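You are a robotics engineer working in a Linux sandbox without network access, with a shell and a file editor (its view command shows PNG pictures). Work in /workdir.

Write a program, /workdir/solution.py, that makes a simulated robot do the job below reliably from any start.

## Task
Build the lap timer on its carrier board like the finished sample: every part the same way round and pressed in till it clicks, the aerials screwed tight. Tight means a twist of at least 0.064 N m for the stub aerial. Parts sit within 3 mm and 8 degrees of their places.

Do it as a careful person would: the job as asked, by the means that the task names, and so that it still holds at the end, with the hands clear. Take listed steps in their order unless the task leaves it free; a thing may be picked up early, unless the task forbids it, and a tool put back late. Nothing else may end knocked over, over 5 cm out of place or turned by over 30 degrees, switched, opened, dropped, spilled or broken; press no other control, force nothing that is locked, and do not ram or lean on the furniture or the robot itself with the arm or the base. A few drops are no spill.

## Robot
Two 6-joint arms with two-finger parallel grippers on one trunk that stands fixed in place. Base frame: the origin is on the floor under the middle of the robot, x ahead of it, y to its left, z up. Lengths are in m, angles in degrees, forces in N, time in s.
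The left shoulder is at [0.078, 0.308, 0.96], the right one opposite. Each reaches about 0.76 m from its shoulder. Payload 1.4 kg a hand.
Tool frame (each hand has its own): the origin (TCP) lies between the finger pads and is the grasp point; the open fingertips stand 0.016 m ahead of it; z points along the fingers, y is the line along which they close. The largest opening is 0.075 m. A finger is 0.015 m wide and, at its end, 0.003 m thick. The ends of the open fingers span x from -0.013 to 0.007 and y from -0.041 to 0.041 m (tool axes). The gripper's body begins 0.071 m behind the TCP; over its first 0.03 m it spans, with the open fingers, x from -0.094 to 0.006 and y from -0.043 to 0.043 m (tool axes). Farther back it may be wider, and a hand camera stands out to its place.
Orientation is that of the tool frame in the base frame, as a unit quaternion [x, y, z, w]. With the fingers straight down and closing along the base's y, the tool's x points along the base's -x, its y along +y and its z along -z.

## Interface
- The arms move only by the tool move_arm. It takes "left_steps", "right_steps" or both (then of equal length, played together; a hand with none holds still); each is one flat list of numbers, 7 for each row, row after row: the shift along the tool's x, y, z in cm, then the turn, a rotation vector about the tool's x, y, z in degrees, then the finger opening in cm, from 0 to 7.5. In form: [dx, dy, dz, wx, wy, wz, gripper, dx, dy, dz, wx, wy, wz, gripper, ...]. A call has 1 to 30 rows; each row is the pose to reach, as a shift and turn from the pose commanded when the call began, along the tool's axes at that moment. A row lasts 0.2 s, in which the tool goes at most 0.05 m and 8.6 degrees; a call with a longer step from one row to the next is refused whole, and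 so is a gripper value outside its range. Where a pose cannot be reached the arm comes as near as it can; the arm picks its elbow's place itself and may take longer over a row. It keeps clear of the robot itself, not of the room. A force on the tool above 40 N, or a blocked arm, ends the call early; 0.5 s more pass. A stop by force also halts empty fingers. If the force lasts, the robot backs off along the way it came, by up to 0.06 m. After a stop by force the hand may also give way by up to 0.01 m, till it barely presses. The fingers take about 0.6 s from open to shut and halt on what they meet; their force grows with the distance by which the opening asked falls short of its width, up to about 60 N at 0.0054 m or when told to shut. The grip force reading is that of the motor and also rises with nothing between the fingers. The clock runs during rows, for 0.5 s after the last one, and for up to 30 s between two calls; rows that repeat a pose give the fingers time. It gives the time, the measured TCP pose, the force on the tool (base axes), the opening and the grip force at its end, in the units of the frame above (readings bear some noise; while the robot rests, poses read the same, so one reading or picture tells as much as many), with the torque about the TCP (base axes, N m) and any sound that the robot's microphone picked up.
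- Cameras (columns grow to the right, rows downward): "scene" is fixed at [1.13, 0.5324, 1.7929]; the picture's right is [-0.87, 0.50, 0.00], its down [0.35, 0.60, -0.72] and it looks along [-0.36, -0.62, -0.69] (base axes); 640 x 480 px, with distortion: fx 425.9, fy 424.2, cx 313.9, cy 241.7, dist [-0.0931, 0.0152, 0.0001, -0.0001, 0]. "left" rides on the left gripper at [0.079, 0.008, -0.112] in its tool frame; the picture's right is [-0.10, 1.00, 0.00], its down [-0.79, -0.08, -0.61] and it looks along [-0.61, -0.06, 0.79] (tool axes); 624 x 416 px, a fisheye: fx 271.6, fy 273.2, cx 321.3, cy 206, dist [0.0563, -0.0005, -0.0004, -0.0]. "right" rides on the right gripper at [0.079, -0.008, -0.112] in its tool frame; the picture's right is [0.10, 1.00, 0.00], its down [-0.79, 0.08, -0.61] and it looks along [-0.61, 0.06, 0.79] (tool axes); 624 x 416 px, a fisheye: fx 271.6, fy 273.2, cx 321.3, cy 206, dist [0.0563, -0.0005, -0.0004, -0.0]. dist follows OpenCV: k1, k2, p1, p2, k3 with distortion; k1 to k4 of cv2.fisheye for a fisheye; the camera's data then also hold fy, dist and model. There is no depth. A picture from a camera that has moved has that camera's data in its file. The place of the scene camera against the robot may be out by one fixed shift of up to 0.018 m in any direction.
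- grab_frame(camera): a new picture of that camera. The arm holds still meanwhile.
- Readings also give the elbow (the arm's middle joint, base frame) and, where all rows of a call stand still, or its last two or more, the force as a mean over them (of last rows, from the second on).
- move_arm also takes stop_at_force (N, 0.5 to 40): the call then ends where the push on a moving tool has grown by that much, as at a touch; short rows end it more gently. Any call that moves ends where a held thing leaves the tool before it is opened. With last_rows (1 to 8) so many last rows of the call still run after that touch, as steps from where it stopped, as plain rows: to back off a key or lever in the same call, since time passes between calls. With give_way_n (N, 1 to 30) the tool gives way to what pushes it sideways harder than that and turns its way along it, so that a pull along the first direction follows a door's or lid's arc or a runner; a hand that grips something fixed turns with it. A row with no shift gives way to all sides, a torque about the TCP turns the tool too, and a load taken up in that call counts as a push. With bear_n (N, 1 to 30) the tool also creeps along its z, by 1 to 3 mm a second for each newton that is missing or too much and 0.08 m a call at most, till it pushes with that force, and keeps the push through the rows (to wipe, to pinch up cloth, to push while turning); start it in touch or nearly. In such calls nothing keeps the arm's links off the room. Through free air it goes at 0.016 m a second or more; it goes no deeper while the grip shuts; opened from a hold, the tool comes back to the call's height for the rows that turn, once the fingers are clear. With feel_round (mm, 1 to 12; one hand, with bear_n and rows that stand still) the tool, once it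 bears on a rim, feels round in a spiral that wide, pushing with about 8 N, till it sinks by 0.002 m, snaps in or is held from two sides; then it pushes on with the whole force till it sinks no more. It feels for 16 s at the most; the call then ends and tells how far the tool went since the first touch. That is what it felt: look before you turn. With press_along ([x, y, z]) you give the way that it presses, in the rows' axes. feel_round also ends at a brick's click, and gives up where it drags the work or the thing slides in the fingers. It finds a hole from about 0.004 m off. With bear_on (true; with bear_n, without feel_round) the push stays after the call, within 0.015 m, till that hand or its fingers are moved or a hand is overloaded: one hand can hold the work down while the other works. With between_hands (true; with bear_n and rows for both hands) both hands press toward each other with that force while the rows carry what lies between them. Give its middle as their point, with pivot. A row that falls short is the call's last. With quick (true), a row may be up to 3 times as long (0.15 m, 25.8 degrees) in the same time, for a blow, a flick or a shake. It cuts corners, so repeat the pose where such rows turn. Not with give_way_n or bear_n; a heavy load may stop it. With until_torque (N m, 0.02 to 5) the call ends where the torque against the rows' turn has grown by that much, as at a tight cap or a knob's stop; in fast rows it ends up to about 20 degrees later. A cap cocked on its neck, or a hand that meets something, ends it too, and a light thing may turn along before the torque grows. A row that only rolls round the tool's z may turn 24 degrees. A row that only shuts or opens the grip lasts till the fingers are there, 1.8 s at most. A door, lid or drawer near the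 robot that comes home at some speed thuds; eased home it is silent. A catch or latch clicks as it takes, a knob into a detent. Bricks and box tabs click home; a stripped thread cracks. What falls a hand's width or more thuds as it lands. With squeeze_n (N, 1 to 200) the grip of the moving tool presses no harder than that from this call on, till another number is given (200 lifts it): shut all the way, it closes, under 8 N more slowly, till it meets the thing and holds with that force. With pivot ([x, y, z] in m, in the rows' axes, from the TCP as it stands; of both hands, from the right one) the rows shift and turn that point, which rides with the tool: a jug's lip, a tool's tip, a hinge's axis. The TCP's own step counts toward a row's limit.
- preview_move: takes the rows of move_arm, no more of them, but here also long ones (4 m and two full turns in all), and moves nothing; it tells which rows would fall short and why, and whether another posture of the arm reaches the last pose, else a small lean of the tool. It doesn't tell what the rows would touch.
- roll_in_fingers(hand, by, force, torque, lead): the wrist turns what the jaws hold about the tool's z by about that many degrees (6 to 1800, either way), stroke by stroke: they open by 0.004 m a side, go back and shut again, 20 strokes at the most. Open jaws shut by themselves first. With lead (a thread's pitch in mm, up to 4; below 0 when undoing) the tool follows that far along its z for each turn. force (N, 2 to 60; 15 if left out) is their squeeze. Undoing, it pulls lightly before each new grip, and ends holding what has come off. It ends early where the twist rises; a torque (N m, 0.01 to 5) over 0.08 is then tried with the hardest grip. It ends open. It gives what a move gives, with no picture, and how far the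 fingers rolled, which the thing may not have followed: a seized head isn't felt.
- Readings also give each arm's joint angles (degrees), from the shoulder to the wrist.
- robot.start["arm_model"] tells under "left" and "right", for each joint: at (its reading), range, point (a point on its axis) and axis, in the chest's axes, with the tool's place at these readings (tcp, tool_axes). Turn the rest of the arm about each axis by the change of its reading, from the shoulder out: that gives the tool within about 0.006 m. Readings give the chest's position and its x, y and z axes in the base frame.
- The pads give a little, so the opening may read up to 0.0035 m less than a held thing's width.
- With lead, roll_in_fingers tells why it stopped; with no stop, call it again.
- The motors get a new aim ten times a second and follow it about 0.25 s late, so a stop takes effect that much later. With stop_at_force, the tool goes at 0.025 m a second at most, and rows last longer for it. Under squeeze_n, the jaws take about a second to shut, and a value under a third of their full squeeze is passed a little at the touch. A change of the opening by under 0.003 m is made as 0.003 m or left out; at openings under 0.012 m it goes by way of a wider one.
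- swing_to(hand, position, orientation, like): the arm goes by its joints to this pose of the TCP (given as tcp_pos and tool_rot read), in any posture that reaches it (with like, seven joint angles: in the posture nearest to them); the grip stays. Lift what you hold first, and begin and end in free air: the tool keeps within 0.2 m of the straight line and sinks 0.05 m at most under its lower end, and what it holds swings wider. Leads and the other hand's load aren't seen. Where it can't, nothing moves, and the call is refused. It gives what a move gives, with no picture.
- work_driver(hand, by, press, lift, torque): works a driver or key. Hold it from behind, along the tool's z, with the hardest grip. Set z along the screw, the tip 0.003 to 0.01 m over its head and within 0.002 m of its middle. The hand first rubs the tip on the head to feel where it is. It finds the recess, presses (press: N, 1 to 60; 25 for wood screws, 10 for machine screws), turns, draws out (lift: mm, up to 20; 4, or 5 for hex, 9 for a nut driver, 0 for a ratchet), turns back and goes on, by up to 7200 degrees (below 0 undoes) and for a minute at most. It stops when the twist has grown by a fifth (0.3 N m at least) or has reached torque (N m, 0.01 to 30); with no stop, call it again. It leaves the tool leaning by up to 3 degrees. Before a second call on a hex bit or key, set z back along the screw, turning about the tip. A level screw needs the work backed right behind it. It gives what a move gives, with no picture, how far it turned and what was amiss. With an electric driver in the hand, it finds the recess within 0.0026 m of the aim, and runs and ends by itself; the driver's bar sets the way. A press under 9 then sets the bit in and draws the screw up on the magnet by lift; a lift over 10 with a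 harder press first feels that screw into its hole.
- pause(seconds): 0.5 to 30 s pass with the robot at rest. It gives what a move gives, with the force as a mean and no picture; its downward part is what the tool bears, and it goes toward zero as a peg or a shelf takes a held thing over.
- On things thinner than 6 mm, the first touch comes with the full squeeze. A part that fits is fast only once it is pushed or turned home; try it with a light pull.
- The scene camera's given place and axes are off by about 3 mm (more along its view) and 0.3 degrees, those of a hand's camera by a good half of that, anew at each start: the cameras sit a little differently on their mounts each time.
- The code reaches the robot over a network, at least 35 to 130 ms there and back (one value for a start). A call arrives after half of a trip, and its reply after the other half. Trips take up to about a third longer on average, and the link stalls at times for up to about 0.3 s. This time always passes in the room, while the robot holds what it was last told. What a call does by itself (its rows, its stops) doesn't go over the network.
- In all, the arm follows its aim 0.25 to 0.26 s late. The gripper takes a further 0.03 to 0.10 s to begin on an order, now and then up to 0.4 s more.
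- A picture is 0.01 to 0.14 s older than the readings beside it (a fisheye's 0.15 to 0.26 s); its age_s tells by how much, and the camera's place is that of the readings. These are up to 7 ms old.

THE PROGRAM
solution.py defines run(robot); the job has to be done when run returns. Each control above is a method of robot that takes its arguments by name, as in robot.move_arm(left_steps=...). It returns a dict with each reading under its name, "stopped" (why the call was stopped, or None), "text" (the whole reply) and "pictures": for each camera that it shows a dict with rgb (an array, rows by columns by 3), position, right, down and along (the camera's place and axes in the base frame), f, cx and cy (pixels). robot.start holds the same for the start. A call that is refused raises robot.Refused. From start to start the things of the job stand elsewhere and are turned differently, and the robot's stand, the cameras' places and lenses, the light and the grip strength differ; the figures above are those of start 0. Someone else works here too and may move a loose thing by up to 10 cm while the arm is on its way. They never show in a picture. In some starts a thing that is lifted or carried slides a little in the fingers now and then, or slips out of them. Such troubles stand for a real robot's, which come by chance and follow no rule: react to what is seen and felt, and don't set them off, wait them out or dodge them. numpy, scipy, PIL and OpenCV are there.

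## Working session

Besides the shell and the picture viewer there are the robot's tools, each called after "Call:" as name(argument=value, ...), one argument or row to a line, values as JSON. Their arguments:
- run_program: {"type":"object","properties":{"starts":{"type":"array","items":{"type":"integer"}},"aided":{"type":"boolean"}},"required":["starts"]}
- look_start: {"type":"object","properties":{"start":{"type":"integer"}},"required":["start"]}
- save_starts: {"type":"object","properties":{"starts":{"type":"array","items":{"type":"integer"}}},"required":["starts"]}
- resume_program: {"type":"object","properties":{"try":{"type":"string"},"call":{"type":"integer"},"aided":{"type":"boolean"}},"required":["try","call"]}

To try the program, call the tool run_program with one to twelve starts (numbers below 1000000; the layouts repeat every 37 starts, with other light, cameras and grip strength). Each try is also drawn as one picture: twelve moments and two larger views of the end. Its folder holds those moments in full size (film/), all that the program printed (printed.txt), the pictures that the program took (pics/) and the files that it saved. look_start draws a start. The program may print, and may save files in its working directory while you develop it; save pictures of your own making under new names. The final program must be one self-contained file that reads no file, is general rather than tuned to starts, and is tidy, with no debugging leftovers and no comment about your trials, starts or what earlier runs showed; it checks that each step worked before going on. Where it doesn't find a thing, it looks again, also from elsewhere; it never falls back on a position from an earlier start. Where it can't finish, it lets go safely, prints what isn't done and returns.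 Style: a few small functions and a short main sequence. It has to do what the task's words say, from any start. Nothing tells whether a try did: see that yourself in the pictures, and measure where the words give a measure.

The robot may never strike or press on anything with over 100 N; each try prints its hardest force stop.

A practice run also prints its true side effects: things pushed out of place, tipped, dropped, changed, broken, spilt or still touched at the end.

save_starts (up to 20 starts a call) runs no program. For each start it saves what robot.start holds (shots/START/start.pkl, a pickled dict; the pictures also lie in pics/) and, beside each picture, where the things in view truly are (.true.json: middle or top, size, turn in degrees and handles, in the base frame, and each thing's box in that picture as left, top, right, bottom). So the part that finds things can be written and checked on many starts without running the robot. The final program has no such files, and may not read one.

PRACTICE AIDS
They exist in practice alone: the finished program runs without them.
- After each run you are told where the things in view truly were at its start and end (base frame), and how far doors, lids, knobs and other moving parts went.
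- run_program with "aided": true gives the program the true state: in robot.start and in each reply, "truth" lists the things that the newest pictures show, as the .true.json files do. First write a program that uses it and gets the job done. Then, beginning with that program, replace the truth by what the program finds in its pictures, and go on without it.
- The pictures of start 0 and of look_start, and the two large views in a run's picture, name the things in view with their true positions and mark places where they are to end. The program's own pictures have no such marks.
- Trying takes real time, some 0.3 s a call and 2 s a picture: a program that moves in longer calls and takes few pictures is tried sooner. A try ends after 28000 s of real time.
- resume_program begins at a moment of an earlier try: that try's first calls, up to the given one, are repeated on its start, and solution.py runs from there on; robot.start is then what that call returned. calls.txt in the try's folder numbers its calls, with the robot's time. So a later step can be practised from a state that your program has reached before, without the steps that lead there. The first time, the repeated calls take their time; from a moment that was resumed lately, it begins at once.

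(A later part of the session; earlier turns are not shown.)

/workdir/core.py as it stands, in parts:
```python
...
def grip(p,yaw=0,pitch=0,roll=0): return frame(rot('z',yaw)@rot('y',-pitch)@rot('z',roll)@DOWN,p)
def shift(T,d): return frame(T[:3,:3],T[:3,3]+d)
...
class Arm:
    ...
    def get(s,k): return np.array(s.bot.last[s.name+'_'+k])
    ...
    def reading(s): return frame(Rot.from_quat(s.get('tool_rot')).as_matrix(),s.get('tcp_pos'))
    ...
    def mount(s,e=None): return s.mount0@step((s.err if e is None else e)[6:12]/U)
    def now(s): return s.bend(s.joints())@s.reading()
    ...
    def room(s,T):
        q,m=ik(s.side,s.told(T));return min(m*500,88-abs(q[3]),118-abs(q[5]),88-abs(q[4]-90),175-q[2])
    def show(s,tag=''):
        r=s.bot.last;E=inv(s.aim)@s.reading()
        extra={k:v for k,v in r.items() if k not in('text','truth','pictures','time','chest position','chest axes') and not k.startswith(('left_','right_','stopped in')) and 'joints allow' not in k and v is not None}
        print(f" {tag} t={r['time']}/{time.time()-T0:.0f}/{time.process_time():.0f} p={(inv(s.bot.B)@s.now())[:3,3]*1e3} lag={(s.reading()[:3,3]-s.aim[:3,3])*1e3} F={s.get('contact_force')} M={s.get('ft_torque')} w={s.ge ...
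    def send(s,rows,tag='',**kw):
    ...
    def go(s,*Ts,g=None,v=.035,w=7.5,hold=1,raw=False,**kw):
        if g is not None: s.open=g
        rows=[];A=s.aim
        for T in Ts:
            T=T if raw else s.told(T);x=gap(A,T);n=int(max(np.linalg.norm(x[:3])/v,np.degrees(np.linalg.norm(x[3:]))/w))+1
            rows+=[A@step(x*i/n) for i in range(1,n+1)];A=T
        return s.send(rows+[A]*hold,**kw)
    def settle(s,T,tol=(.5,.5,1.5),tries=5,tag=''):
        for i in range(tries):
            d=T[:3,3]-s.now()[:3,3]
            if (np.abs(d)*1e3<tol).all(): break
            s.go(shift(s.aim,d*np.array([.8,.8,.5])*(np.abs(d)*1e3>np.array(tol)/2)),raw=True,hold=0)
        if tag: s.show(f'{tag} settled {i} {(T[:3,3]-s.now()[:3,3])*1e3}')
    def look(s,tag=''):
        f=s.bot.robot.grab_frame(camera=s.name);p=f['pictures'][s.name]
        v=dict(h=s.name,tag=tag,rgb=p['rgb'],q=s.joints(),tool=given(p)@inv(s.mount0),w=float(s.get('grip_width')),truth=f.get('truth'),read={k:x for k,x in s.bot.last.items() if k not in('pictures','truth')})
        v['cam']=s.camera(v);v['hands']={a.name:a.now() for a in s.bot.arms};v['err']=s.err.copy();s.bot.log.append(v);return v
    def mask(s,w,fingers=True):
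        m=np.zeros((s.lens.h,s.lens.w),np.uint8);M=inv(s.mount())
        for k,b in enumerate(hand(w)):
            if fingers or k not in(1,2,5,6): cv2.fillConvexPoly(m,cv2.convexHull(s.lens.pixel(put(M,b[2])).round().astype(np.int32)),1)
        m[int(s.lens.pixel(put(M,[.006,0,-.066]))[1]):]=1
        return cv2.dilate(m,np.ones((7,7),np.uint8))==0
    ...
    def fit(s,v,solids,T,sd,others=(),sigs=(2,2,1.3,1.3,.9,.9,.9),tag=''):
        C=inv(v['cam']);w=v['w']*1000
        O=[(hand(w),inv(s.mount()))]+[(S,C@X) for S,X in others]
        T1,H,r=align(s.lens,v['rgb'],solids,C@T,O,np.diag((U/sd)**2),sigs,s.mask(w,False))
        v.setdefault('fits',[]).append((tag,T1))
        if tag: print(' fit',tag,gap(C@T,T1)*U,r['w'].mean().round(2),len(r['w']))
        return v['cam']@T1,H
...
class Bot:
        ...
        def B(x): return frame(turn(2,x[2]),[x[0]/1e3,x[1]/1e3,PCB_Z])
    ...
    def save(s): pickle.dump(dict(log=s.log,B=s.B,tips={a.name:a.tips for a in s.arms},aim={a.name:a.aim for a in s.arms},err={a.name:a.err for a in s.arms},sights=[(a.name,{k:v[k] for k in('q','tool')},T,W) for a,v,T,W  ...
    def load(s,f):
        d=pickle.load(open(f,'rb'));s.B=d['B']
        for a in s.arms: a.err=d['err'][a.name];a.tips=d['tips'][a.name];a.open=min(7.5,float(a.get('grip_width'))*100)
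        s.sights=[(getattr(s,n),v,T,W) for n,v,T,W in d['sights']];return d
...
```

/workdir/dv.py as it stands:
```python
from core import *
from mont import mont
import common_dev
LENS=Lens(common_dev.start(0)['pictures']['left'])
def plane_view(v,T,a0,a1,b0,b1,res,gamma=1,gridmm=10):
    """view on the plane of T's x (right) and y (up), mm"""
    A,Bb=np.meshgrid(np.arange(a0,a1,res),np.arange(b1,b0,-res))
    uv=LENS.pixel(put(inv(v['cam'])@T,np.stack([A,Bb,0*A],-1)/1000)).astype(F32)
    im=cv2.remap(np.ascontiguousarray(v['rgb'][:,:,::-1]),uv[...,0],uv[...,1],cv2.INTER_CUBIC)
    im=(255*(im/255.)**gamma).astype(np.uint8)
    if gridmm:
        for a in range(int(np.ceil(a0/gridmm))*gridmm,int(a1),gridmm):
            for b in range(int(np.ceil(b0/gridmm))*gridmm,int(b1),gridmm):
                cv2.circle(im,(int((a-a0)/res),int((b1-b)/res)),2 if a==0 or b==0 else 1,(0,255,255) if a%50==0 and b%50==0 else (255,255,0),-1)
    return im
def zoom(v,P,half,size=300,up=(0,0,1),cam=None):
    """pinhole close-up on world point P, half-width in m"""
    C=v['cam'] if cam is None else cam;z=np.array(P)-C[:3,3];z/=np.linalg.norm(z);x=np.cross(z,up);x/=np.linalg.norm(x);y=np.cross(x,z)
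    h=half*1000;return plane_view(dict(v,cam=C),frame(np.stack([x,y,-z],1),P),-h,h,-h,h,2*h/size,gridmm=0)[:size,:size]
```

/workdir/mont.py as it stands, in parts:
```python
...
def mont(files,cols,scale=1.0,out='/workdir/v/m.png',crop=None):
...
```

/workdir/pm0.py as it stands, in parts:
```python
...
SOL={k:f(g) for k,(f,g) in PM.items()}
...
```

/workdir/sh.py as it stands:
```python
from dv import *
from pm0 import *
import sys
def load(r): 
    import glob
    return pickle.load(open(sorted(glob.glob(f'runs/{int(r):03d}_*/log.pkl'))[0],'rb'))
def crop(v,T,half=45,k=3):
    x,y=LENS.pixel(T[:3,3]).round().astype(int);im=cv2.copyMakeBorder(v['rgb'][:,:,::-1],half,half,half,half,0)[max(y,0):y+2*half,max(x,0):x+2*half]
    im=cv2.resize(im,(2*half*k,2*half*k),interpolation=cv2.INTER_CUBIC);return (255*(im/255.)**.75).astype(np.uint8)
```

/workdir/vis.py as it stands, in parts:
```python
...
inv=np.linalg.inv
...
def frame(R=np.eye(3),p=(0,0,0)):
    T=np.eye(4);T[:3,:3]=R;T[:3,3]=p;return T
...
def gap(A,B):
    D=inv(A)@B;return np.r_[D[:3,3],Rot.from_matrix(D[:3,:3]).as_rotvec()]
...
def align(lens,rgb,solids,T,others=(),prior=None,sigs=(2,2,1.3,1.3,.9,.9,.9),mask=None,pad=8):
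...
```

Call:
resume_program(
  try="runs/007_start33",
  call=25,
)

```text
start 33: the program ran to its end; ended at 70 s after 36 calls; force stops 0; side effects: none; picture: runs/009_start33/film.png
truly, at the start (base frame, m): video receiver module middle [0.314, -0.233, 0.771], turned -94.0 degrees; video receiver module middle [0.358, -0.408, 0.774], turned 173.0 degrees; video receiver module middle [0.287, -0.142, 0.768], turned 138.0 degrees; video receiver module middle [0.456, -0.221, 0.768], turned -109.0 degrees; green processor module middle [0.317, -0.06, 0.768], turned 112.0 degrees; purple logger module middle [0.339, -0.112, 0.767], turned 141.0 degrees; blue display module middle [0.481, -0.159, 0.767], turned -42.0 degrees; red power module middle [0.321, -0.528, 0.768], turned -116.0 degrees; round buzzer middle [0.313, -0.37, 0.775], turned -96.0 degrees; yellow fuse middle [0.351, -0.474, 0.766], turned 56.0 degrees; round cell middle [0.388, 0.275, 0.779], turned 176.0 degrees; round cell middle [0.312, 0.124, 0.769], turned -21.0 degrees; stub aerial middle [0.449, 0.167, 0.776], turned 152.0 degrees; stub aerial middle [0.416, 0.173, 0.776], turned 37.0 degrees; stub aerial middle [0.385, 0.182, 0.776], turned 50.0 degrees; stub aerial middle [0.536, 0.223, 0.766], turned -5.0 degrees
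truly, at the end (base frame, m): video receiver module middle [0.314, -0.233, 0.771], turned -94.0 degrees; video receiver module middle [0.358, -0.408, 0.774], turned 173.0 degrees; video receiver module middle [0.287, -0.142, 0.768], turned 138.0 degrees; video receiver module middle [0.456, -0.221, 0.768], turned -109.0 degrees; green processor module middle [0.317, -0.06, 0.768], turned 112.0 degrees; purple logger module middle [0.339, -0.112, 0.767], turned 141.0 degrees; blue display module middle [0.481, -0.159, 0.767], turned -42.0 degrees; red power module middle [0.321, -0.528, 0.768], turned -116.0 degrees; round buzzer middle [0.313, -0.37, 0.775], turned -96.0 degrees; yellow fuse middle [0.351, -0.474, 0.766], turned 56.0 degrees; round cell middle [0.388, 0.275, 0.779], turned 176.0 degrees; round cell middle [0.312, 0.124, 0.769], turned -21.0 degrees; stub aerial middle [0.449, 0.167, 0.776], turned 152.0 degrees; stub aerial middle [0.416, 0.173, 0.776], turned 37.0 degrees; stub aerial middle [0.385, 0.182, 0.776], turned 50.0 degrees; stub aerial middle [0.536, 0.223, 0.766], turned -5.0 degrees
e arm can': 'row 3 (row 3: the arm would meet the other arm; short by 0.004 m and 0.0 degrees)'}
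board [ 0.84 -0.76  0.54  0.06  0.36 -0.08]
 fit own [ 0.86 -0.23 -0.23 -0.98 -0.65  0.97] 0.38 780
OWN [ -1.65 -27.52  55.65  -2.12  -5.52  -1.65]
 fit obs [ 0.  0.  0. -0. -0.  0.] nan 0
OBS [ -1.65 -27.52  55.65  -2.12  -5.52  -1.65]
 push t=60.3/55/5 p=[ 19.64 -54.73  72.27] lag=[0. 0. 4.] F=[-2.3 -0.6  0. ] M=[-0.04  0.01  0.01] w=0.023 gf=0.0 {'right hand out of reach, approached as far as the arm can': 'row 3 (row 3: the arm would meet the other arm; short by 0.004 m and 0.0 degrees)'}
 push t=61.4/57/5 p=[ 19.64 -54.73  72.27] lag=[0. 0. 4.] F=[-1.6 -0.9  0. ] M=[0.01 0.   0.02] w=0.023 gf=0.1 {'right hand out of reach, approached as far as the arm can': 'row 3 (row 3: the arm would meet the other arm; short by 0.004 m and 0.0 degrees)'}
board [ 0.92 -0.76  0.46  0.08  0.37 -0.07]
 fit own [ 1.03 -0.3  -0.68 -0.65 -0.69  2.69] 0.43 686
OWN [ -0.56 -27.87  55.09  -2.93  -6.16   1.02]
 fit obs [ 0. -0. -0.  0.  0.  0.] nan 0
OBS [ -0.56 -27.87  55.09  -2.93  -6.16   1.02]
 push t=63.7/65/6 p=[ 19.66 -54.75  72.26] lag=[0. 0. 4.] F=[-2.1 -0.2  0. ] M=[-0.01 -0.02  0.  ] w=0.023 gf=0.1 {'right hand out of reach, approached as far as the arm can': 'row 3 (row 3: the arm would meet the other arm; short by 0.004 m and 0.0 degrees)'}
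 push t=64.9/66/6 p=[ 19.76 -54.75  72.27] lag=[0.1 0.  4. ] F=[-1.  -0.3  0.3] M=[-0.02  0.01  0.01] w=0.023 gf=0.0 {'right hand out of reach, approached as far as the arm can': 'row 3 (row 3: the arm would meet the other arm; short by 0.004 m and 0.0 degrees)'}
board [ 0.9  -0.76  0.46  0.07  0.39 -0.08]
 fit own [ 0.01 -0.25  0.03 -0.   -0.39  2.09] 0.45 661
OWN [ -0.53 -28.14  55.12  -3.03  -6.51   3.11]
 fit obs [ 0. -0.  0.  0.  0.  0.] nan 0
OBS [ -0.53 -28.14  55.12  -3.03  -6.51   3.11]
 push t=67.2/74/7 p=[ 19.76 -54.75  72.27] lag=[0. 0. 4.] F=[-0.7 -0.6  0. ] M=[ 0.01 -0.01  0.02] w=0.023 gf=0.1 {'right hand out of reach, approached as far as the arm can': 'row 3 (row 3: the arm would meet the other arm; short by 0.004 m and 0.0 degrees)'}
 open t=68.7/76/7 p=[ 20.43 -54.45  72.19] lag=[ 0.7  0.3 -0.1] F=[0.7 0.2 0.4] M=[-0.01  0.03  0.01] w=0.04 gf=0.0 
 up t=69.5/77/7 p=[ 18.57 -54.93  90.57] lag=[ -1.91  -0.5  -11.53] F=[ 0.2 -0.1 -3.4] M=[ 0.04 -0.06  0.02] w=0.04 gf=0.1 {'right hand out of reach, approached as far as the arm can': 'row 1 (row 1: the arm would meet the other arm; short by 0.005 m and 0.0 degrees)'}
```

```bash
cd /workdir && cat runs/009*/printed.txt | cut -c1-220 | head -24
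```

```text
 observer t=41.1/9/1 p=[-38.21  92.38  34.91] lag=[ 0.04 -1.62  4.91] F=[-2.3  1.7  0.1] M=[ 0.03 -0.05  0.04] w=0.075 gf=0.1 
 hover t=43.0/12/1 p=[ 19.96 -55.28  72.56] lag=[ -2.75 -27.85  38.78] F=[ 3.7  3.4 -0.2] M=[-0.11 -0.02  0.  ] w=0.023 gf=0.1 {'right hand out of reach, approached as far as the arm can': 'row 6 (row 6: the arm would me
board [ 0.52 -0.18  0.76  0.25  0.49 -0.06]
 fit own [-0.06  0.04  1.61  0.43 -2.01 -1.03] 0.37 796
OWN [ -3.36 -27.95  54.6    0.32  -3.06  -3.58]
/workdir/core.py:119: RuntimeWarning: Mean of empty slice.
  if tag: print(' fit',tag,gap(C@T,T1)*U,r['w'].mean().round(2),len(r['w']))
numpy/_core/_methods.py:144: RuntimeWarning: invalid value encountered in divide
  ret = ret.dtype.type(ret / rcount)
 fit obs [ 0. -0.  0.  0.  0. -0.] nan 0
OBS [ -3.36 -27.95  54.6    0.32  -3.06  -3.58]
 fix t=44.9/20/2 p=[ 19.54 -54.73  72.36] lag=[ -2.68 -28.61  42.27] F=[-1.2 -0.8  1. ] M=[0.01 0.01 0.05] w=0.023 gf=0.1 {'right hand out of reach, approached as far as the arm can': 'row 1 (row 1: the arm would meet th
  t=45.7/20/2 p=[ 19.54 -54.73  72.36] lag=[ -3.51 -21.75  21.53] F=[-1.3 -1.1 -0.3] M=[-0.03 -0.03 -0.02] w=0.023 gf=0.2 {'right hand out of reach, approached as far as the arm can': 'row 1 (row 1: the arm would meet th
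  t=46.4/21/2 p=[ 19.54 -54.73  72.36] lag=[ -3.51 -21.75  21.53] F=[-2.4 -0.8  0.4] M=[ 0.01 -0.01  0.  ] w=0.023 gf=0.0 {'right hand out of reach, approached as far as the arm can': 'row 1 (row 1: the arm would meet th
  t=47.2/22/2 p=[ 19.54 -54.73  72.36] lag=[ -3.51 -21.75  21.53] F=[-1.3 -0.8  1.4] M=[ 0.02 -0.03 -0.01] w=0.023 gf=0.1 {'right hand out of reach, approached as far as the arm can': 'row 1 (row 1: the arm would meet th
  t=48.0/23/2 p=[ 19.54 -54.73  72.36] lag=[ -3.51 -21.75  21.53] F=[-1.6 -1.4  0.2] M=[-0.02  0.01  0.  ] w=0.023 gf=0.0 {'right hand out of reach, approached as far as the arm can': 'row 1 (row 1: the arm would meet th
  t=48.7/24/2 p=[ 19.54 -54.73  72.36] lag=[ -3.51 -21.75  21.53] F=[-1.5  0.2  0.6] M=[ 0.   -0.05  0.01] w=0.023 gf=0.1 {'right hand out of reach, approached as far as the arm can': 'row 1 (row 1: the arm would meet th
 fix settled 4 [  4.38  27.19 -43.07] t=48.7/24/2 p=[ 19.54 -54.73  72.36] lag=[0. 0. 0.] F=[-1.5  0.2  0.6] M=[ 0.   -0.05  0.01] w=0.023 gf=0.1 {'right hand out of reach, approached as far as the arm can': 'row 1 (row 
board [ 0.94 -0.88  0.49  0.08  0.37 -0.08]
 fit own [ 0.39  0.11  1.01 -0.47 -1.    0.54] 0.36 796
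OWN [ -3.45 -27.1   55.59  -0.08  -3.93  -3.  ]
 fit obs [ 0.  0. -0.  0.  0. -0.] nan 0
OBS [ -3.45 -27.1   55.59  -0.08  -3.93  -3.  ]
 fix t=50.7/32/3 p=[ 19.64 -54.73  72.37] lag=[ -2.37 -28.24  44.41] F=[-1.8 -0.8  0.4] M=[ 0.03 -0.02  0.01] w=0.023 gf=0.0 {'right hand out of reach, approached as far as the arm can': 'row 1 (row 1: the arm would meet
```

```bash
cd /workdir && python3 - <<'E'
s=open('core.py').read()
s=s.replace("a.open=min(7.5,float(a.get('grip_width'))*100)","a.open=0 if a.get('grip_force')>3 else min(7.5,float(a.get('grip_width'))*100)")
open('core.py','w').write(s)
E
cat > solution.py <<'E'
import sys; sys.path.insert(0,'/workdir')
from core import *
from pm0 import *
def run(robot):
    b=Bot(robot);L,R=b.arms
    def rows(a,Ts,g):
        f=[]
        for T in Ts:
            D=inv(a.aim)@T;f+=[*(D[:3,3]*100),*Rot.from_matrix(D[:3,:3]).as_rotvec(degrees=True),g]
        return [float(x) for x in f]
    c=np.array([.42,0,.93]);first=True
    for yl,pl,rl,yr,pr,rr in [(-90,90,0,90,90,0),(-90,70,0,90,70,0),(-90,45,0,90,45,0),(-90,30,0,90,30,0),(-45,90,0,45,90,0),(-65,90,0,65,90,0),(-65,90,90,65,90,0),(-65,90,-90,65,90,0),(-65,90,90,65,90,-90),(-65,90,-90,65,90,90),(-90,65,0,90,65,90)]:
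        ds=[.1,.08,.06,.05,.04,.03,.025,.02,.015,.01,.005,0]
        TL=[grip(c+[0,d,0],yl,pl,rl) for d in ds];TR=[grip(c-[0,d,0],yr,pr,rr) for d in ds]
        r=robot.preview_move(left_steps=rows(L,TL,1.3),right_steps=rows(R,TR,3))
        print((yl,pl,rl,yr,pr,rr),round(L.room(TL[-1])),round(R.room(TR[-1])),r['text'][:420].replace('\n',' | '));first=False
E
```

```text
(no output)
```

Call:
run_program(
  starts=[33],
)

```text
start 33: the program ran to its end; ended at 1 s after 11 calls; force stops 0; side effects: none; picture: runs/010_start33/film.png
truly, at the start (base frame, m): video receiver module middle [0.314, -0.233, 0.771], turned -94.0 degrees; video receiver module middle [0.358, -0.408, 0.774], turned 173.0 degrees; video receiver module middle [0.287, -0.142, 0.768], turned 138.0 degrees; video receiver module middle [0.456, -0.221, 0.768], turned -109.0 degrees; green processor module middle [0.317, -0.06, 0.768], turned 112.0 degrees; purple logger module middle [0.339, -0.112, 0.767], turned 141.0 degrees; blue display module middle [0.481, -0.159, 0.767], turned -42.0 degrees; red power module middle [0.321, -0.528, 0.768], turned -116.0 degrees; round buzzer middle [0.313, -0.37, 0.775], turned -96.0 degrees; yellow fuse middle [0.351, -0.474, 0.766], turned 56.0 degrees; round cell middle [0.388, 0.275, 0.779], turned 176.0 degrees; round cell middle [0.312, 0.124, 0.769], turned -21.0 degrees; stub aerial middle [0.449, 0.167, 0.776], turned 152.0 degrees; stub aerial middle [0.416, 0.173, 0.776], turned 37.0 degrees; stub aerial middle [0.385, 0.182, 0.776], turned 50.0 degrees; stub aerial middle [0.536, 0.223, 0.766], turned -5.0 degrees
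truly, at the end (base frame, m): video receiver module middle [0.314, -0.233, 0.771], turned -94.0 degrees; video receiver module middle [0.358, -0.408, 0.774], turned 173.0 degrees; video receiver module middle [0.287, -0.142, 0.768], turned 138.0 degrees; video receiver module middle [0.456, -0.221, 0.768], turned -109.0 degrees; green processor module middle [0.317, -0.06, 0.768], turned 112.0 degrees; purple logger module middle [0.339, -0.112, 0.767], turned 141.0 degrees; blue display module middle [0.481, -0.159, 0.767], turned -42.0 degrees; red power module middle [0.321, -0.528, 0.768], turned -116.0 degrees; round buzzer middle [0.313, -0.37, 0.775], turned -96.0 degrees; yellow fuse middle [0.351, -0.474, 0.766], turned 56.0 degrees; round cell middle [0.388, 0.275, 0.779], turned 176.0 degrees; round cell middle [0.312, 0.124, 0.769], turned -21.0 degrees; stub aerial middle [0.449, 0.167, 0.776], turned 152.0 degrees; stub aerial middle [0.416, 0.173, 0.776], turned 37.0 degrees; stub aerial middle [0.385, 0.182, 0.776], turned 50.0 degrees; stub aerial middle [0.536, 0.223, 0.766], turned -5.0 degrees
(-90, 90, 0, 90, 90, 0) 18 18 every row is in reach
(-90, 70, 0, 90, 70, 0) 29 29 every row is in reach
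(-90, 45, 0, 90, 45, 0) 51 51 every row is in reach
(-90, 30, 0, 90, 30, 0) 33 33 every row is in reach
(-45, 90, 0, 45, 90, 0) 8 8 every row is in reach
(-65, 90, 0, 65, 90, 0) 11 11 every row is in reach
(-65, 90, 90, 65, 90, 0) 5 11 every row is in reach
(-65, 90, -90, 65, 90, 0) -4 11 left hand would fall short: row 1, 2, 3, 4, 5, 6, 7, 8, 9, 10, 11, 12 (row 1: joint 4 at its end (1 is at the shoulder); short by 0.037 m and 17.0 degrees; no clear posture reaches the last pose from here; it does with the tool turned by [14.0, 6.0, 0.0] degrees about the base axes)
(-65, 90, 90, 65, 90, -90) 5 5 every row is in reach
(-65, 90, -90, 65, 90, 90) -4 -4 left hand would fall short: row 1, 2, 3, 4, 5, 6, 7, 8, 9, 10, 11, 12 (row 1: joint 4 at its end (1 is at the shoulder); short by 0.037 m and 17.0 degrees; no clear posture reaches the last pose from here; it does with the tool turned by [14.0, 6.0, 0.0] degrees about the base axes) | right hand would fall short: row 1, 2, 3, 4, 5, 6, 7, 8, 9, 10, 11, 12 (row 1: joint 4 at its end (1 is at the shoulder); short by 0.013
(-90, 65, 0, 90, 65, 90) 33 -14 right hand would fall short: row 1, 2, 3, 4, 5, 6, 7, 8, 9, 10, 11, 12 (row 1: joint 4 at its end (1 is at the shoulder); short by 0.114 m and 146.0 degrees; no clear posture reaches the last pose from here; it does with the tool turned by [15.0, 0.0, 0.0] degrees about the base axes)
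```

```bash
cd /workdir && cat > solution.py <<'E'
import sys,re; sys.path.insert(0,'/workdir')
from core import *
from pm0 import *
def run(robot):
    b=Bot(robot);L,R=b.arms
    def rows(a,Ts,g):
        f=[]
        for T in Ts:
            D=inv(a.aim)@T;f+=[*(D[:3,3]*100),*Rot.from_matrix(D[:3,:3]).as_rotvec(degrees=True),g]
        return [float(x) for x in f]
    c=np.array([.42,0,.93])
    R.go(grip([.35,-.33,.95]),raw=True,g=3)
    for yl,pl,rl in[(-90,80,0),(-90,45,0),(-65,75,90)]:
        L.go(grip(c,yl,pl,rl),raw=True,g=1.3,tag='L')
        for yr,pr,rr in [(90,90,0),(90,65,0),(90,45,0),(90,20,0),(45,80,0),(20,80,0),(65,70,90),(65,70,-90)]:
            ds=np.arange(.15,-.001,-.01)
            TR=[grip(c,yr,pr,rr)@frame(p=[0,0,-d]) for d in ds]
            r=robot.preview_move(right_steps=rows(R,TR,3));m=re.search(r'\(row (\d+): ([^;]*)',r['text'])
            print((yl,pl,rl,yr,pr,rr),round(R.room(TR[-1])),(round(ds[int(m[1])-1],3),m[2]) if m else r['text'][:100])
E
```

```text
(no output)
```

Call:
run_program(
  starts=[33],
)

```text
start 33: the program ran to its end; ended at 14 s after 28 calls; force stops 0; side effects: none; picture: runs/011_start33/film.png
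truly, at the start (base frame, m): video receiver module middle [0.314, -0.233, 0.771], turned -94.0 degrees; video receiver module middle [0.358, -0.408, 0.774], turned 173.0 degrees; video receiver module middle [0.287, -0.142, 0.768], turned 138.0 degrees; video receiver module middle [0.456, -0.221, 0.768], turned -109.0 degrees; green processor module middle [0.317, -0.06, 0.768], turned 112.0 degrees; purple logger module middle [0.339, -0.112, 0.767], turned 141.0 degrees; blue display module middle [0.481, -0.159, 0.767], turned -42.0 degrees; red power module middle [0.321, -0.528, 0.768], turned -116.0 degrees; round buzzer middle [0.313, -0.37, 0.775], turned -96.0 degrees; yellow fuse middle [0.351, -0.474, 0.766], turned 56.0 degrees; round cell middle [0.388, 0.275, 0.779], turned 176.0 degrees; round cell middle [0.312, 0.124, 0.769], turned -21.0 degrees; stub aerial middle [0.449, 0.167, 0.776], turned 152.0 degrees; stub aerial middle [0.416, 0.173, 0.776], turned 37.0 degrees; stub aerial middle [0.385, 0.182, 0.776], turned 50.0 degrees; stub aerial middle [0.536, 0.223, 0.766], turned -5.0 degrees
truly, at the end (base frame, m): video receiver module middle [0.314, -0.233, 0.771], turned -94.0 degrees; video receiver module middle [0.358, -0.408, 0.774], turned 173.0 degrees; video receiver module middle [0.287, -0.142, 0.768], turned 138.0 degrees; video receiver module middle [0.456, -0.221, 0.768], turned -109.0 degrees; green processor module middle [0.317, -0.06, 0.768], turned 112.0 degrees; purple logger module middle [0.339, -0.112, 0.767], turned 141.0 degrees; blue display module middle [0.481, -0.159, 0.767], turned -42.0 degrees; red power module middle [0.321, -0.528, 0.768], turned -116.0 degrees; round buzzer middle [0.313, -0.37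, 0.775], turned -96.0 degrees; yellow fuse middle [0.351, -0.474, 0.766], turned 56.0 degrees; round cell middle [0.388, 0.275, 0.779], turned 176.0 degrees; round cell middle [0.312, 0.124, 0.769], turned -21.0 degrees; stub aerial middle [0.449, 0.167, 0.776], turned 152.0 degrees; stub aerial middle [0.416, 0.173, 0.776], turned 37.0 degrees; stub aerial middle [0.385, 0.182, 0.776], turned 50.0 degrees; stub aerial middle [0.536, 0.223, 0.766], turned -5.0 degrees
 L t=6.2/10/1 p=[414.59   3.13 923.81] lag=[-0.8  1.3 -0.5] F=[-1.7  0.2 -0.9] M=[0.   0.   0.06] w=0.0128 gf=0.1 
(-90, 80, 0, 90, 90, 0) 18 (np.float64(0.15), 'joint 5, 6 at its end (1 is at the shoulder)')
(-90, 80, 0, 90, 65, 0) 33 every row is in reach
(-90, 80, 0, 90, 45, 0) 51 every row is in reach
(-90, 80, 0, 90, 20, 0) 21 (np.float64(0.15), 'joint 4 at its end (1 is at the shoulder)')
(-90, 80, 0, 45, 80, 0) 31 every row is in reach
(-90, 80, 0, 20, 80, 0) 34 every row is in reach
(-90, 80, 0, 65, 70, 90) 17 every row is in reach
(-90, 80, 0, 65, 70, -90) 45 every row is in reach
 L t=8.5/16/1 p=[414.53   2.97 924.69] lag=[-0.8  0.2  0.1] F=[-1.5  0.1 -0.4] M=[-0.04  0.04 -0.01] w=0.0128 gf=0.2 
(-90, 45, 0, 90, 90, 0) 18 (np.float64(0.15), 'joint 5, 6 at its end (1 is at the shoulder)')
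(-90, 45, 0, 90, 65, 0) 33 every row is in reach
(-90, 45, 0, 90, 45, 0) 51 every row is in reach
(-90, 45, 0, 90, 20, 0) 21 (np.float64(0.15), 'joint 4 at its end (1 is at the shoulder)')
(-90, 45, 0, 45, 80, 0) 31 every row is in reach
(-90, 45, 0, 20, 80, 0) 34 every row is in reach
(-90, 45, 0, 65, 70, 90) 17 every row is in reach
(-90, 45, 0, 65, 70, -90) 45 every row is in reach
 L t=12.8/24/1 p=[416.69   2.01 925.54] lag=[0.4 0.5 1.1] F=[ 0.8 -0.1  0.3] M=[ 0.03  0.   -0.04] w=0.0128 gf=0.1 
(-65, 75, 90, 90, 90, 0) 18 (np.float64(0.15), 'joint 5, 6 at its end (1 is at the shoulder)')
(-65, 75, 90, 90, 65, 0) 33 every row is in reach
(-65, 75, 90, 90, 45, 0) 51 every row is in reach
(-65, 75, 90, 90, 20, 0) 21 (np.float64(0.15), 'joint 4 at its end (1 is at the shoulder)')
(-65, 75, 90, 45, 80, 0) 31 every row is in reach
(-65, 75, 90, 20, 80, 0) 34 every row is in reach
(-65, 75, 90, 65, 70, 90) 17 every row is in reach
(-65, 75, 90, 65, 70, -90) 45 every row is in reach
```

```bash
cd /workdir && cat > solution.py <<'E'
import sys; sys.path.insert(0,'/workdir')
from core import *
from pm0 import *
def run(robot):
    b=Bot(robot);d=b.load('/workdir/runs/007_start33/log.pkl');L,R=b.arms
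    try: go(b,L,R,d)
    finally: b.save()
def pose(b,T):
    return gap(np.eye(4),inv(b.B)@T)*U
def go(b,L,R,d):
    name='video receiver module';S=SOL[name];I=R.mount()@d['log'][9]['fits'][0][1]
    K=lambda dz,dx=0,dy=0: b.B@frame(p=[.03+dx/1e3,-.027+dy/1e3,dz/1000])
    R.go(K(50)@inv(I),K(14)@inv(I),tag='hover',hold=2)
    def see():
        v=R.look('hover');O=[(S,inv(R.mount())@I)]
        T,H,r=align(R.lens,v['rgb'],b.solids,inv(v['cam'])@b.B,O,mask=R.mask(v['w']*1e3),sigs=(2,1.5,1.1,.9));v['board']=T;print('board',gap(inv(v['cam'])@b.B,T)*U);v['cam']=b.B@inv(T)
        Q,H=R.fit(v,S,v['cam']@inv(R.mount())@I,np.r_[3,3,3,.5,2,.5],[(b.solids,b.B)],tag='own');print('OWN',pose(b,Q)-[30,-27,0,0,0,0],'rigid',pose(b,v['cam']@inv(R.mount())@I)-[30,-27,0,0,0,0])
        return Q
    for dz in(11,10):
        Q=see();T=K(dz)@inv(Q)@R.now()
        R.go(R.aim@inv(R.now())@T,raw=True,tag='fix');R.settle(T,tol=(.3,.3,3),tag='fix')
    Q=see()
    for k in range(7):
        R.go(shift(R.aim,[0,0,-.004]),raw=True,tag='push',v=.002)
        if k%2: see()
    R.go(R.aim,raw=True,g=4,hold=3,tag='open');R.go(shift(R.now(),[0,0,.03]),tag='up');R.look()
    c=np.array([.42,0,.93]);R.go(grip(c+[0,-.15,0],65,60),g=3);L.go(grip(c,-65,75,90),g=1.3)
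    for d in(.06,.04,.025,.015): R.go(L.now()@frame(p=[0,0,.01])@frame(L.now()[:3,:3].T@grip(c,65,60)[:3,:3])@frame(p=[0,0,-d]),tag=f'near {d}')
    R.look();L.look()
E
```

```text
(no output)
```

Call:
resume_program(
  try="runs/007_start33",
  call=25,
)

```text
start 33: the program ran to its end; ended at 76 s after 34 calls; force stops 0; side effects: none; picture: runs/012_start33/film.png
truly, at the start (base frame, m): video receiver module middle [0.314, -0.233, 0.771], turned -94.0 degrees; video receiver module middle [0.358, -0.408, 0.774], turned 173.0 degrees; video receiver module middle [0.287, -0.142, 0.768], turned 138.0 degrees; video receiver module middle [0.456, -0.221, 0.768], turned -109.0 degrees; green processor module middle [0.317, -0.06, 0.768], turned 112.0 degrees; purple logger module middle [0.339, -0.112, 0.767], turned 141.0 degrees; blue display module middle [0.481, -0.159, 0.767], turned -42.0 degrees; red power module middle [0.321, -0.528, 0.768], turned -116.0 degrees; round buzzer middle [0.313, -0.37, 0.775], turned -96.0 degrees; yellow fuse middle [0.351, -0.474, 0.766], turned 56.0 degrees; round cell middle [0.388, 0.275, 0.779], turned 176.0 degrees; round cell middle [0.312, 0.124, 0.769], turned -21.0 degrees; stub aerial middle [0.449, 0.167, 0.776], turned 152.0 degrees; stub aerial middle [0.416, 0.173, 0.776], turned 37.0 degrees; stub aerial middle [0.385, 0.182, 0.776], turned 50.0 degrees; stub aerial middle [0.536, 0.223, 0.766], turned -5.0 degrees
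truly, at the end (base frame, m): video receiver module middle [0.314, -0.233, 0.771], turned -94.0 degrees; video receiver module middle [0.358, -0.408, 0.774], turned 173.0 degrees; video receiver module middle [0.287, -0.142, 0.768], turned 138.0 degrees; video receiver module middle [0.481, -0.032, 0.785], turned -88.0 degrees; green processor module middle [0.317, -0.06, 0.768], turned 112.0 degrees; purple logger module middle [0.339, -0.112, 0.767], turned 141.0 degrees; blue display module middle [0.481, -0.159, 0.767], turned -42.0 degrees; red power module middle [0.321, -0.528, 0.768], turned -116.0 degrees; round buzzer middle [0.313, -0.37, 0.775], turned -96.0 degrees; yellow fuse middle [0.351, -0.474, 0.766], turned 56.0 degrees; round cell middle [0.388, 0.275, 0.779], turned 176.0 degrees; round cell middle [0.312, 0.124, 0.769], turned -21.0 degrees; stub aerial middle [0.449, 0.167, 0.776], turned 152.0 degrees; stub aerial middle [0.416, 0.173, 0.776], turned 37.0 degrees; stub aerial middle [0.385, 0.182, 0.776], turned 50.0 degrees; stub aerial middle [0.536, 0.223, 0.766], turned -5.0 degrees
led 4 [-0.33 -0.38  1.65] t=50.3/34/2 p=[ 24.04 -27.44  27.82] lag=[2.14 1.56 2.17] F=[ 3.   2.  -0.4] M=[-0.03  0.02  0.01] w=0.023 gf=26.7 
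board [ 0.5  -0.42  0.55  0.1  -0.04 -0.1 ]
 fit own [-0.74  0.08  0.35  0.18 -0.27  0.19] 0.35 1232
OWN [ 0.6  -0.12  8.37 -0.2  -0.07 -0.02] rigid [ 1.34 -0.21  8.02 -0.38  0.19 -0.21]
 push t=52.5/42/3 p=[ 24.12 -27.43  27.32] lag=[2.24 1.56 5.67] F=[0.4 0.5 0.6] M=[ 0.03 -0.01 -0.01] w=0.023 gf=26.8 
 push t=53.8/45/3 p=[ 23.92 -27.71  26.78] lag=[2.04 1.26 9.07] F=[-0.5 -0.7  2.2] M=[-0.05  0.   -0.03] w=0.023 gf=26.2 
board [ 0.18 -0.27  0.26  0.05 -0.02 -0.15]
 fit own [-0.75  0.08  0.37  0.17 -0.3   0.18] 0.36 1207
OWN [ 0.58 -0.02  7.49 -0.14 -0.16  0.01] rigid [ 1.33 -0.1   7.11 -0.31  0.13 -0.17]
 push t=56.0/53/4 p=[ 24.12 -27.73  25.47] lag=[ 2.24  1.26 11.77] F=[0.9 1.2 3.6] M=[ 0.01 -0.06 -0.01] w=0.023 gf=26.2 
 push t=57.3/57/4 p=[ 24.01 -27.5   25.02] lag=[ 2.14  1.46 15.27] F=[-0.3  0.1  5.3] M=[-0.05 -0.01  0.01] w=0.023 gf=26.6 
board [ 0.48 -0.29  0.    0.05 -0.02 -0.14]
 fit own [-0.56  0.11  0.3   0.2  -0.46  0.18] 0.36 1199
OWN [ 0.87  0.19  6.04  0.04 -0.51  0.01] rigid [ 1.43  0.08  5.73 -0.15 -0.05 -0.17]
 push t=59.4/64/5 p=[ 24.12 -27.44  24.67] lag=[ 2.24  1.56 18.97] F=[-2.1 -0.6  6.1] M=[ 0.   -0.05 -0.06] w=0.023 gf=26.4 
 push t=60.6/67/5 p=[ 24.12 -27.31  24.42] lag=[ 2.24  1.66 22.67] F=[-0.4 -0.2  8.3] M=[ 0.04 -0.04 -0.06] w=0.023 gf=25.7 
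board [ 0.36 -0.44 -0.28  0.02 -0.01 -0.18]
 fit own [-0.66  0.08  0.33  0.11 -0.17  0.2 ] 0.33 1198
OWN [ 0.74  0.23  5.81 -0.   -0.26  0.06] rigid [ 1.41  0.15  5.48 -0.11 -0.09 -0.14]
 push t=62.8/75/6 p=[ 24.13 -27.22  24.22] lag=[ 2.24  1.76 26.47] F=[-1.4 -0.6  9.7] M=[ 0.07 -0.05 -0.07] w=0.023 gf=26.5 
 open t=64.4/80/6 p=[ 25.96 -26.31  17.15] lag=[ 4.14  2.66 19.37] F=[0.4 0.7 6.9] M=[-0.2   0.1  -0.05] w=0.04 gf=0.4 
 up t=65.5/82/6 p=[ 23.63 -27.82  45.89] lag=[-2.38 -1.52 -1.31] F=[ 0.9  0.8 -0.6] M=[0.01 0.03 0.  ] w=0.04 gf=0.0 
 near 0.06 t=72.9/95/6 p=[-56.93 -57.87 198.99] lag=[-1.96  0.09  1.66] F=[-1.5 -0.5 -1.7] M=[ 0.01 -0.03  0.04] w=0.03 gf=0.1 
 near 0.04 t=73.8/96/6 p=[-50.31 -42.8  188.44] lag=[-2.99 -0.6   1.15] F=[-1.4 -0.9  0. ] M=[0.   0.01 0.03] w=0.03 gf=0.1 
 near 0.025 t=74.8/98/6 p=[-44.24 -31.11 181.53] lag=[-2.53 -0.63  1.74] F=[-3.7 -2.2 -0.5] M=[ 0.02 -0.02  0.03] w=0.03 gf=0.1 
 near 0.015 t=75.8/100/6 p=[-41.08 -23.45 176.73] lag=[-3.18 -0.85  2.02] F=[-1.1 -0.6  0.4] M=[0.01 0.02 0.04] w=0.03 gf=0.1
```

```bash
cd /workdir && cat runs/012*/printed.txt | cut -c1-220 | head -24
```

```text
 hover t=41.3/8/1 p=[ 23.32 -26.22  38.88] lag=[0.95 0.75 5.48] F=[-0.8  0.4  0.2] M=[-0.03  0.03 -0.04] w=0.023 gf=26.5 
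board [ 0.74 -0.32  0.61  0.03  0.07 -0.11]
 fit own [-0.48  0.11  0.2   0.11  0.08  0.18] 0.38 1223
OWN [ 0.31  1.48 19.42  0.18 -0.57  0.45] rigid [ 0.79  1.37 19.23  0.07 -0.64  0.27]
 fix t=43.1/15/1 p=[ 21.17 -28.29  28.63] lag=[-0.6  -0.25  3.64] F=[-0.2  0.   0.1] M=[-0.05  0.03 -0.02] w=0.023 gf=26.3 
 fix settled 2 [-0.03  0.12  0.91] t=44.6/19/1 p=[ 23.22 -27.7   29.62] lag=[-0.41 -0.11  3.69] F=[-0.8 -1.4  0.7] M=[0.03 0.   0.03] w=0.023 gf=26.5 
board [ 0.66 -0.53  0.58  0.07 -0.   -0.15]
 fit own [-0.68  0.11  0.33  0.26 -0.37  0.12] 0.39 1252
OWN [-0.33  0.14 10.2   0.08 -0.43 -0.03] rigid [ 0.35  0.02  9.87 -0.19 -0.07 -0.15]
 fix t=46.5/25/2 p=[ 24.24 -27.04  29.27] lag=[0.12 0.71 3.67] F=[-2.4 -2.1 -0.1] M=[-0.02 -0.06 -0.03] w=0.023 gf=26.7 
 fix settled 4 [-0.33 -0.38  1.65] t=50.3/34/2 p=[ 24.04 -27.44  27.82] lag=[2.14 1.56 2.17] F=[ 3.   2.  -0.4] M=[-0.03  0.02  0.01] w=0.023 gf=26.7 
board [ 0.5  -0.42  0.55  0.1  -0.04 -0.1 ]
 fit own [-0.74  0.08  0.35  0.18 -0.27  0.19] 0.35 1232
OWN [ 0.6  -0.12  8.37 -0.2  -0.07 -0.02] rigid [ 1.34 -0.21  8.02 -0.38  0.19 -0.21]
 push t=52.5/42/3 p=[ 24.12 -27.43  27.32] lag=[2.24 1.56 5.67] F=[0.4 0.5 0.6] M=[ 0.03 -0.01 -0.01] w=0.023 gf=26.8 
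 push t=53.8/45/3 p=[ 23.92 -27.71  26.78] lag=[2.04 1.26 9.07] F=[-0.5 -0.7  2.2] M=[-0.05  0.   -0.03] w=0.023 gf=26.2 
board [ 0.18 -0.27  0.26  0.05 -0.02 -0.15]
 fit own [-0.75  0.08  0.37  0.17 -0.3   0.18] 0.36 1207
OWN [ 0.58 -0.02  7.49 -0.14 -0.16  0.01] rigid [ 1.33 -0.1   7.11 -0.31  0.13 -0.17]
 push t=56.0/53/4 p=[ 24.12 -27.73  25.47] lag=[ 2.24  1.26 11.77] F=[0.9 1.2 3.6] M=[ 0.01 -0.06 -0.01] w=0.023 gf=26.2 
 push t=57.3/57/4 p=[ 24.01 -27.5   25.02] lag=[ 2.14  1.46 15.27] F=[-0.3  0.1  5.3] M=[-0.05 -0.01  0.01] w=0.023 gf=26.6 
board [ 0.48 -0.29  0.    0.05 -0.02 -0.14]
 fit own [-0.56  0.11  0.3   0.2  -0.46  0.18] 0.36 1199
OWN [ 0.87  0.19  6.04  0.04 -0.51  0.01] rigid [ 1.43  0.08  5.73 -0.15 -0.05 -0.17]
```

```bash
cd /workdir && python3 -c "
from sh import *
L=load(12)['log'];ims=[];T=L[0]['fits'][0][1]
for v in L[1:7]: ims.append(crop(v,T@frame(p=[0,0,-.006 if 'fits' in v else -.02]),45,4))
ims+=[cv2.resize(v['rgb'][:360,130:490,::-1],(360,360)) for v in L[7:]]
mont(ims,4,1)"
```

```text
(no output)
```

View /workdir/v/m.png

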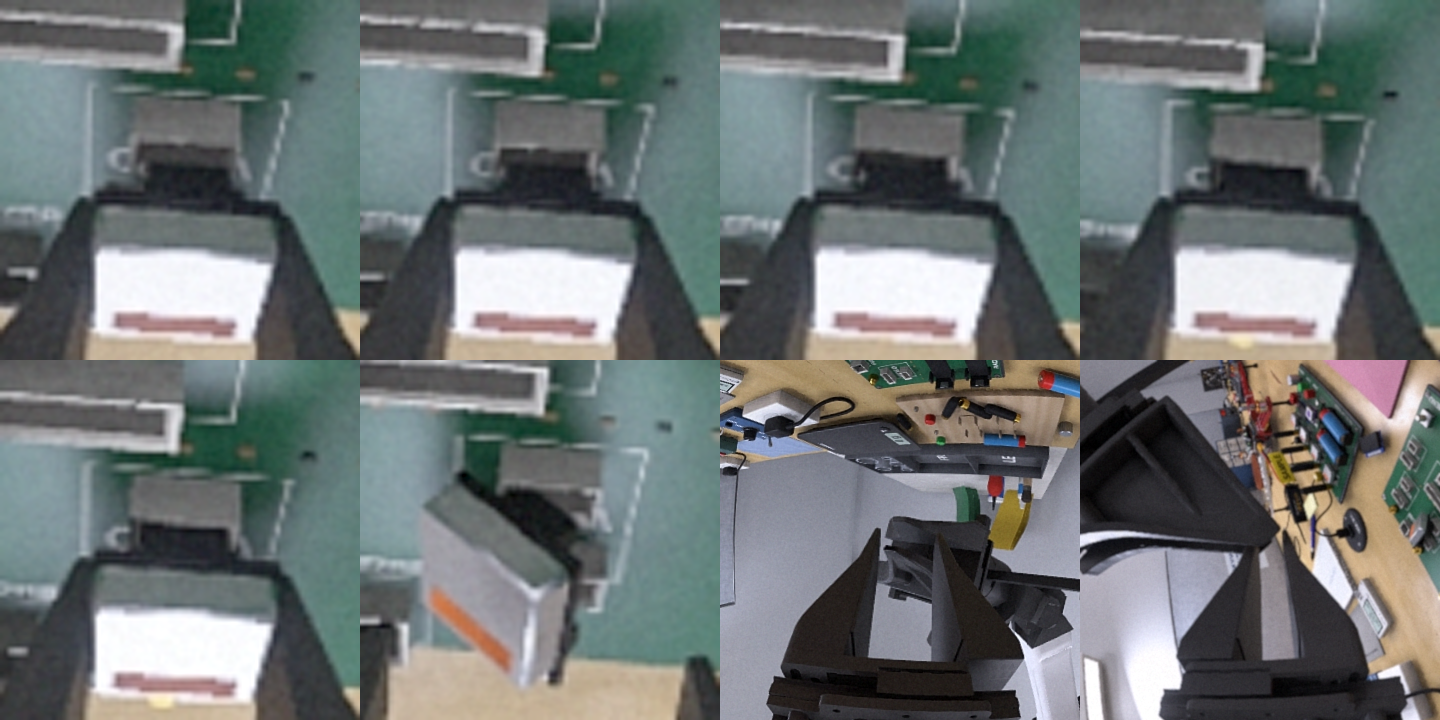

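```bash
cd /workdir && cat > solution.py <<'E'
import sys; sys.path.insert(0,'/workdir')
from core import *
from pm0 import *
def run(robot):
    b=Bot(robot);d=b.load('/workdir/runs/007_start33/log.pkl');L,R=b.arms
    try: go(b,L,R,d)
    finally: b.save()
def pose(b,T):
    return gap(np.eye(4),inv(b.B)@T)*U
def go(b,L,R,d):
    name='video receiver module';S=SOL[name];I=R.mount()@d['log'][9]['fits'][0][1]@frame(p=[-.0007,0,.0003])
    K=lambda dz,dx=0,dy=0: b.B@frame(p=[.03+dx/1e3,-.027+dy/1e3,dz/1000])
    R.go(K(50)@inv(I),K(12)@inv(I),tag='hover',hold=2)
    def see():
        v=R.look('hover');O=[(S,inv(R.mount())@I)]
        T,H,r=align(R.lens,v['rgb'],b.solids,inv(v['cam'])@b.B,O,mask=R.mask(v['w']*1e3),sigs=(2,1.5,1.1,.9));v['board']=T;v['cam']=b.B@inv(T)
        Q,H=R.fit(v,S,v['cam']@inv(R.mount())@I,np.r_[3,3,3,.5,2,.5],[(b.solids,b.B)]);print('OWN',pose(b,Q)-[30,-27,0,0,0,0],'rigid',pose(b,v['cam']@inv(R.mount())@I)-[30,-27,0,0,0,0])
        return Q
    Q=see();J=inv(R.now())@Q
    def rep(t): print(t,pose(b,R.now()@J)-[30,-27,0,0,0,0],R.get('contact_force'),(R.reading()-R.aim)[:3,3]*1e3,R.bot.last['text'].count('click'))
    for dx,dy in[(3.5,0),(-3,0),(2,0),(-1.5,0),(0,1.5),(-.6,0)]:
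        T=K(9,dx,dy)@inv(J);R.go(shift(T,[0,0,.01]),T);R.settle(T,tol=(.4,.4,3),tries=2);rep(f'at {dx} {dy}')
        for k in range(2): R.go(shift(R.aim,[0,0,-.012]),raw=True,v=.004);rep('   push')
        if dx in(3.5,-.6): see()
    for k in range(5): R.go(shift(R.aim,[0,0,-.01]),raw=True,v=.004,tag='more');rep('   push')
    see()
E
```

```text
(no output)
```

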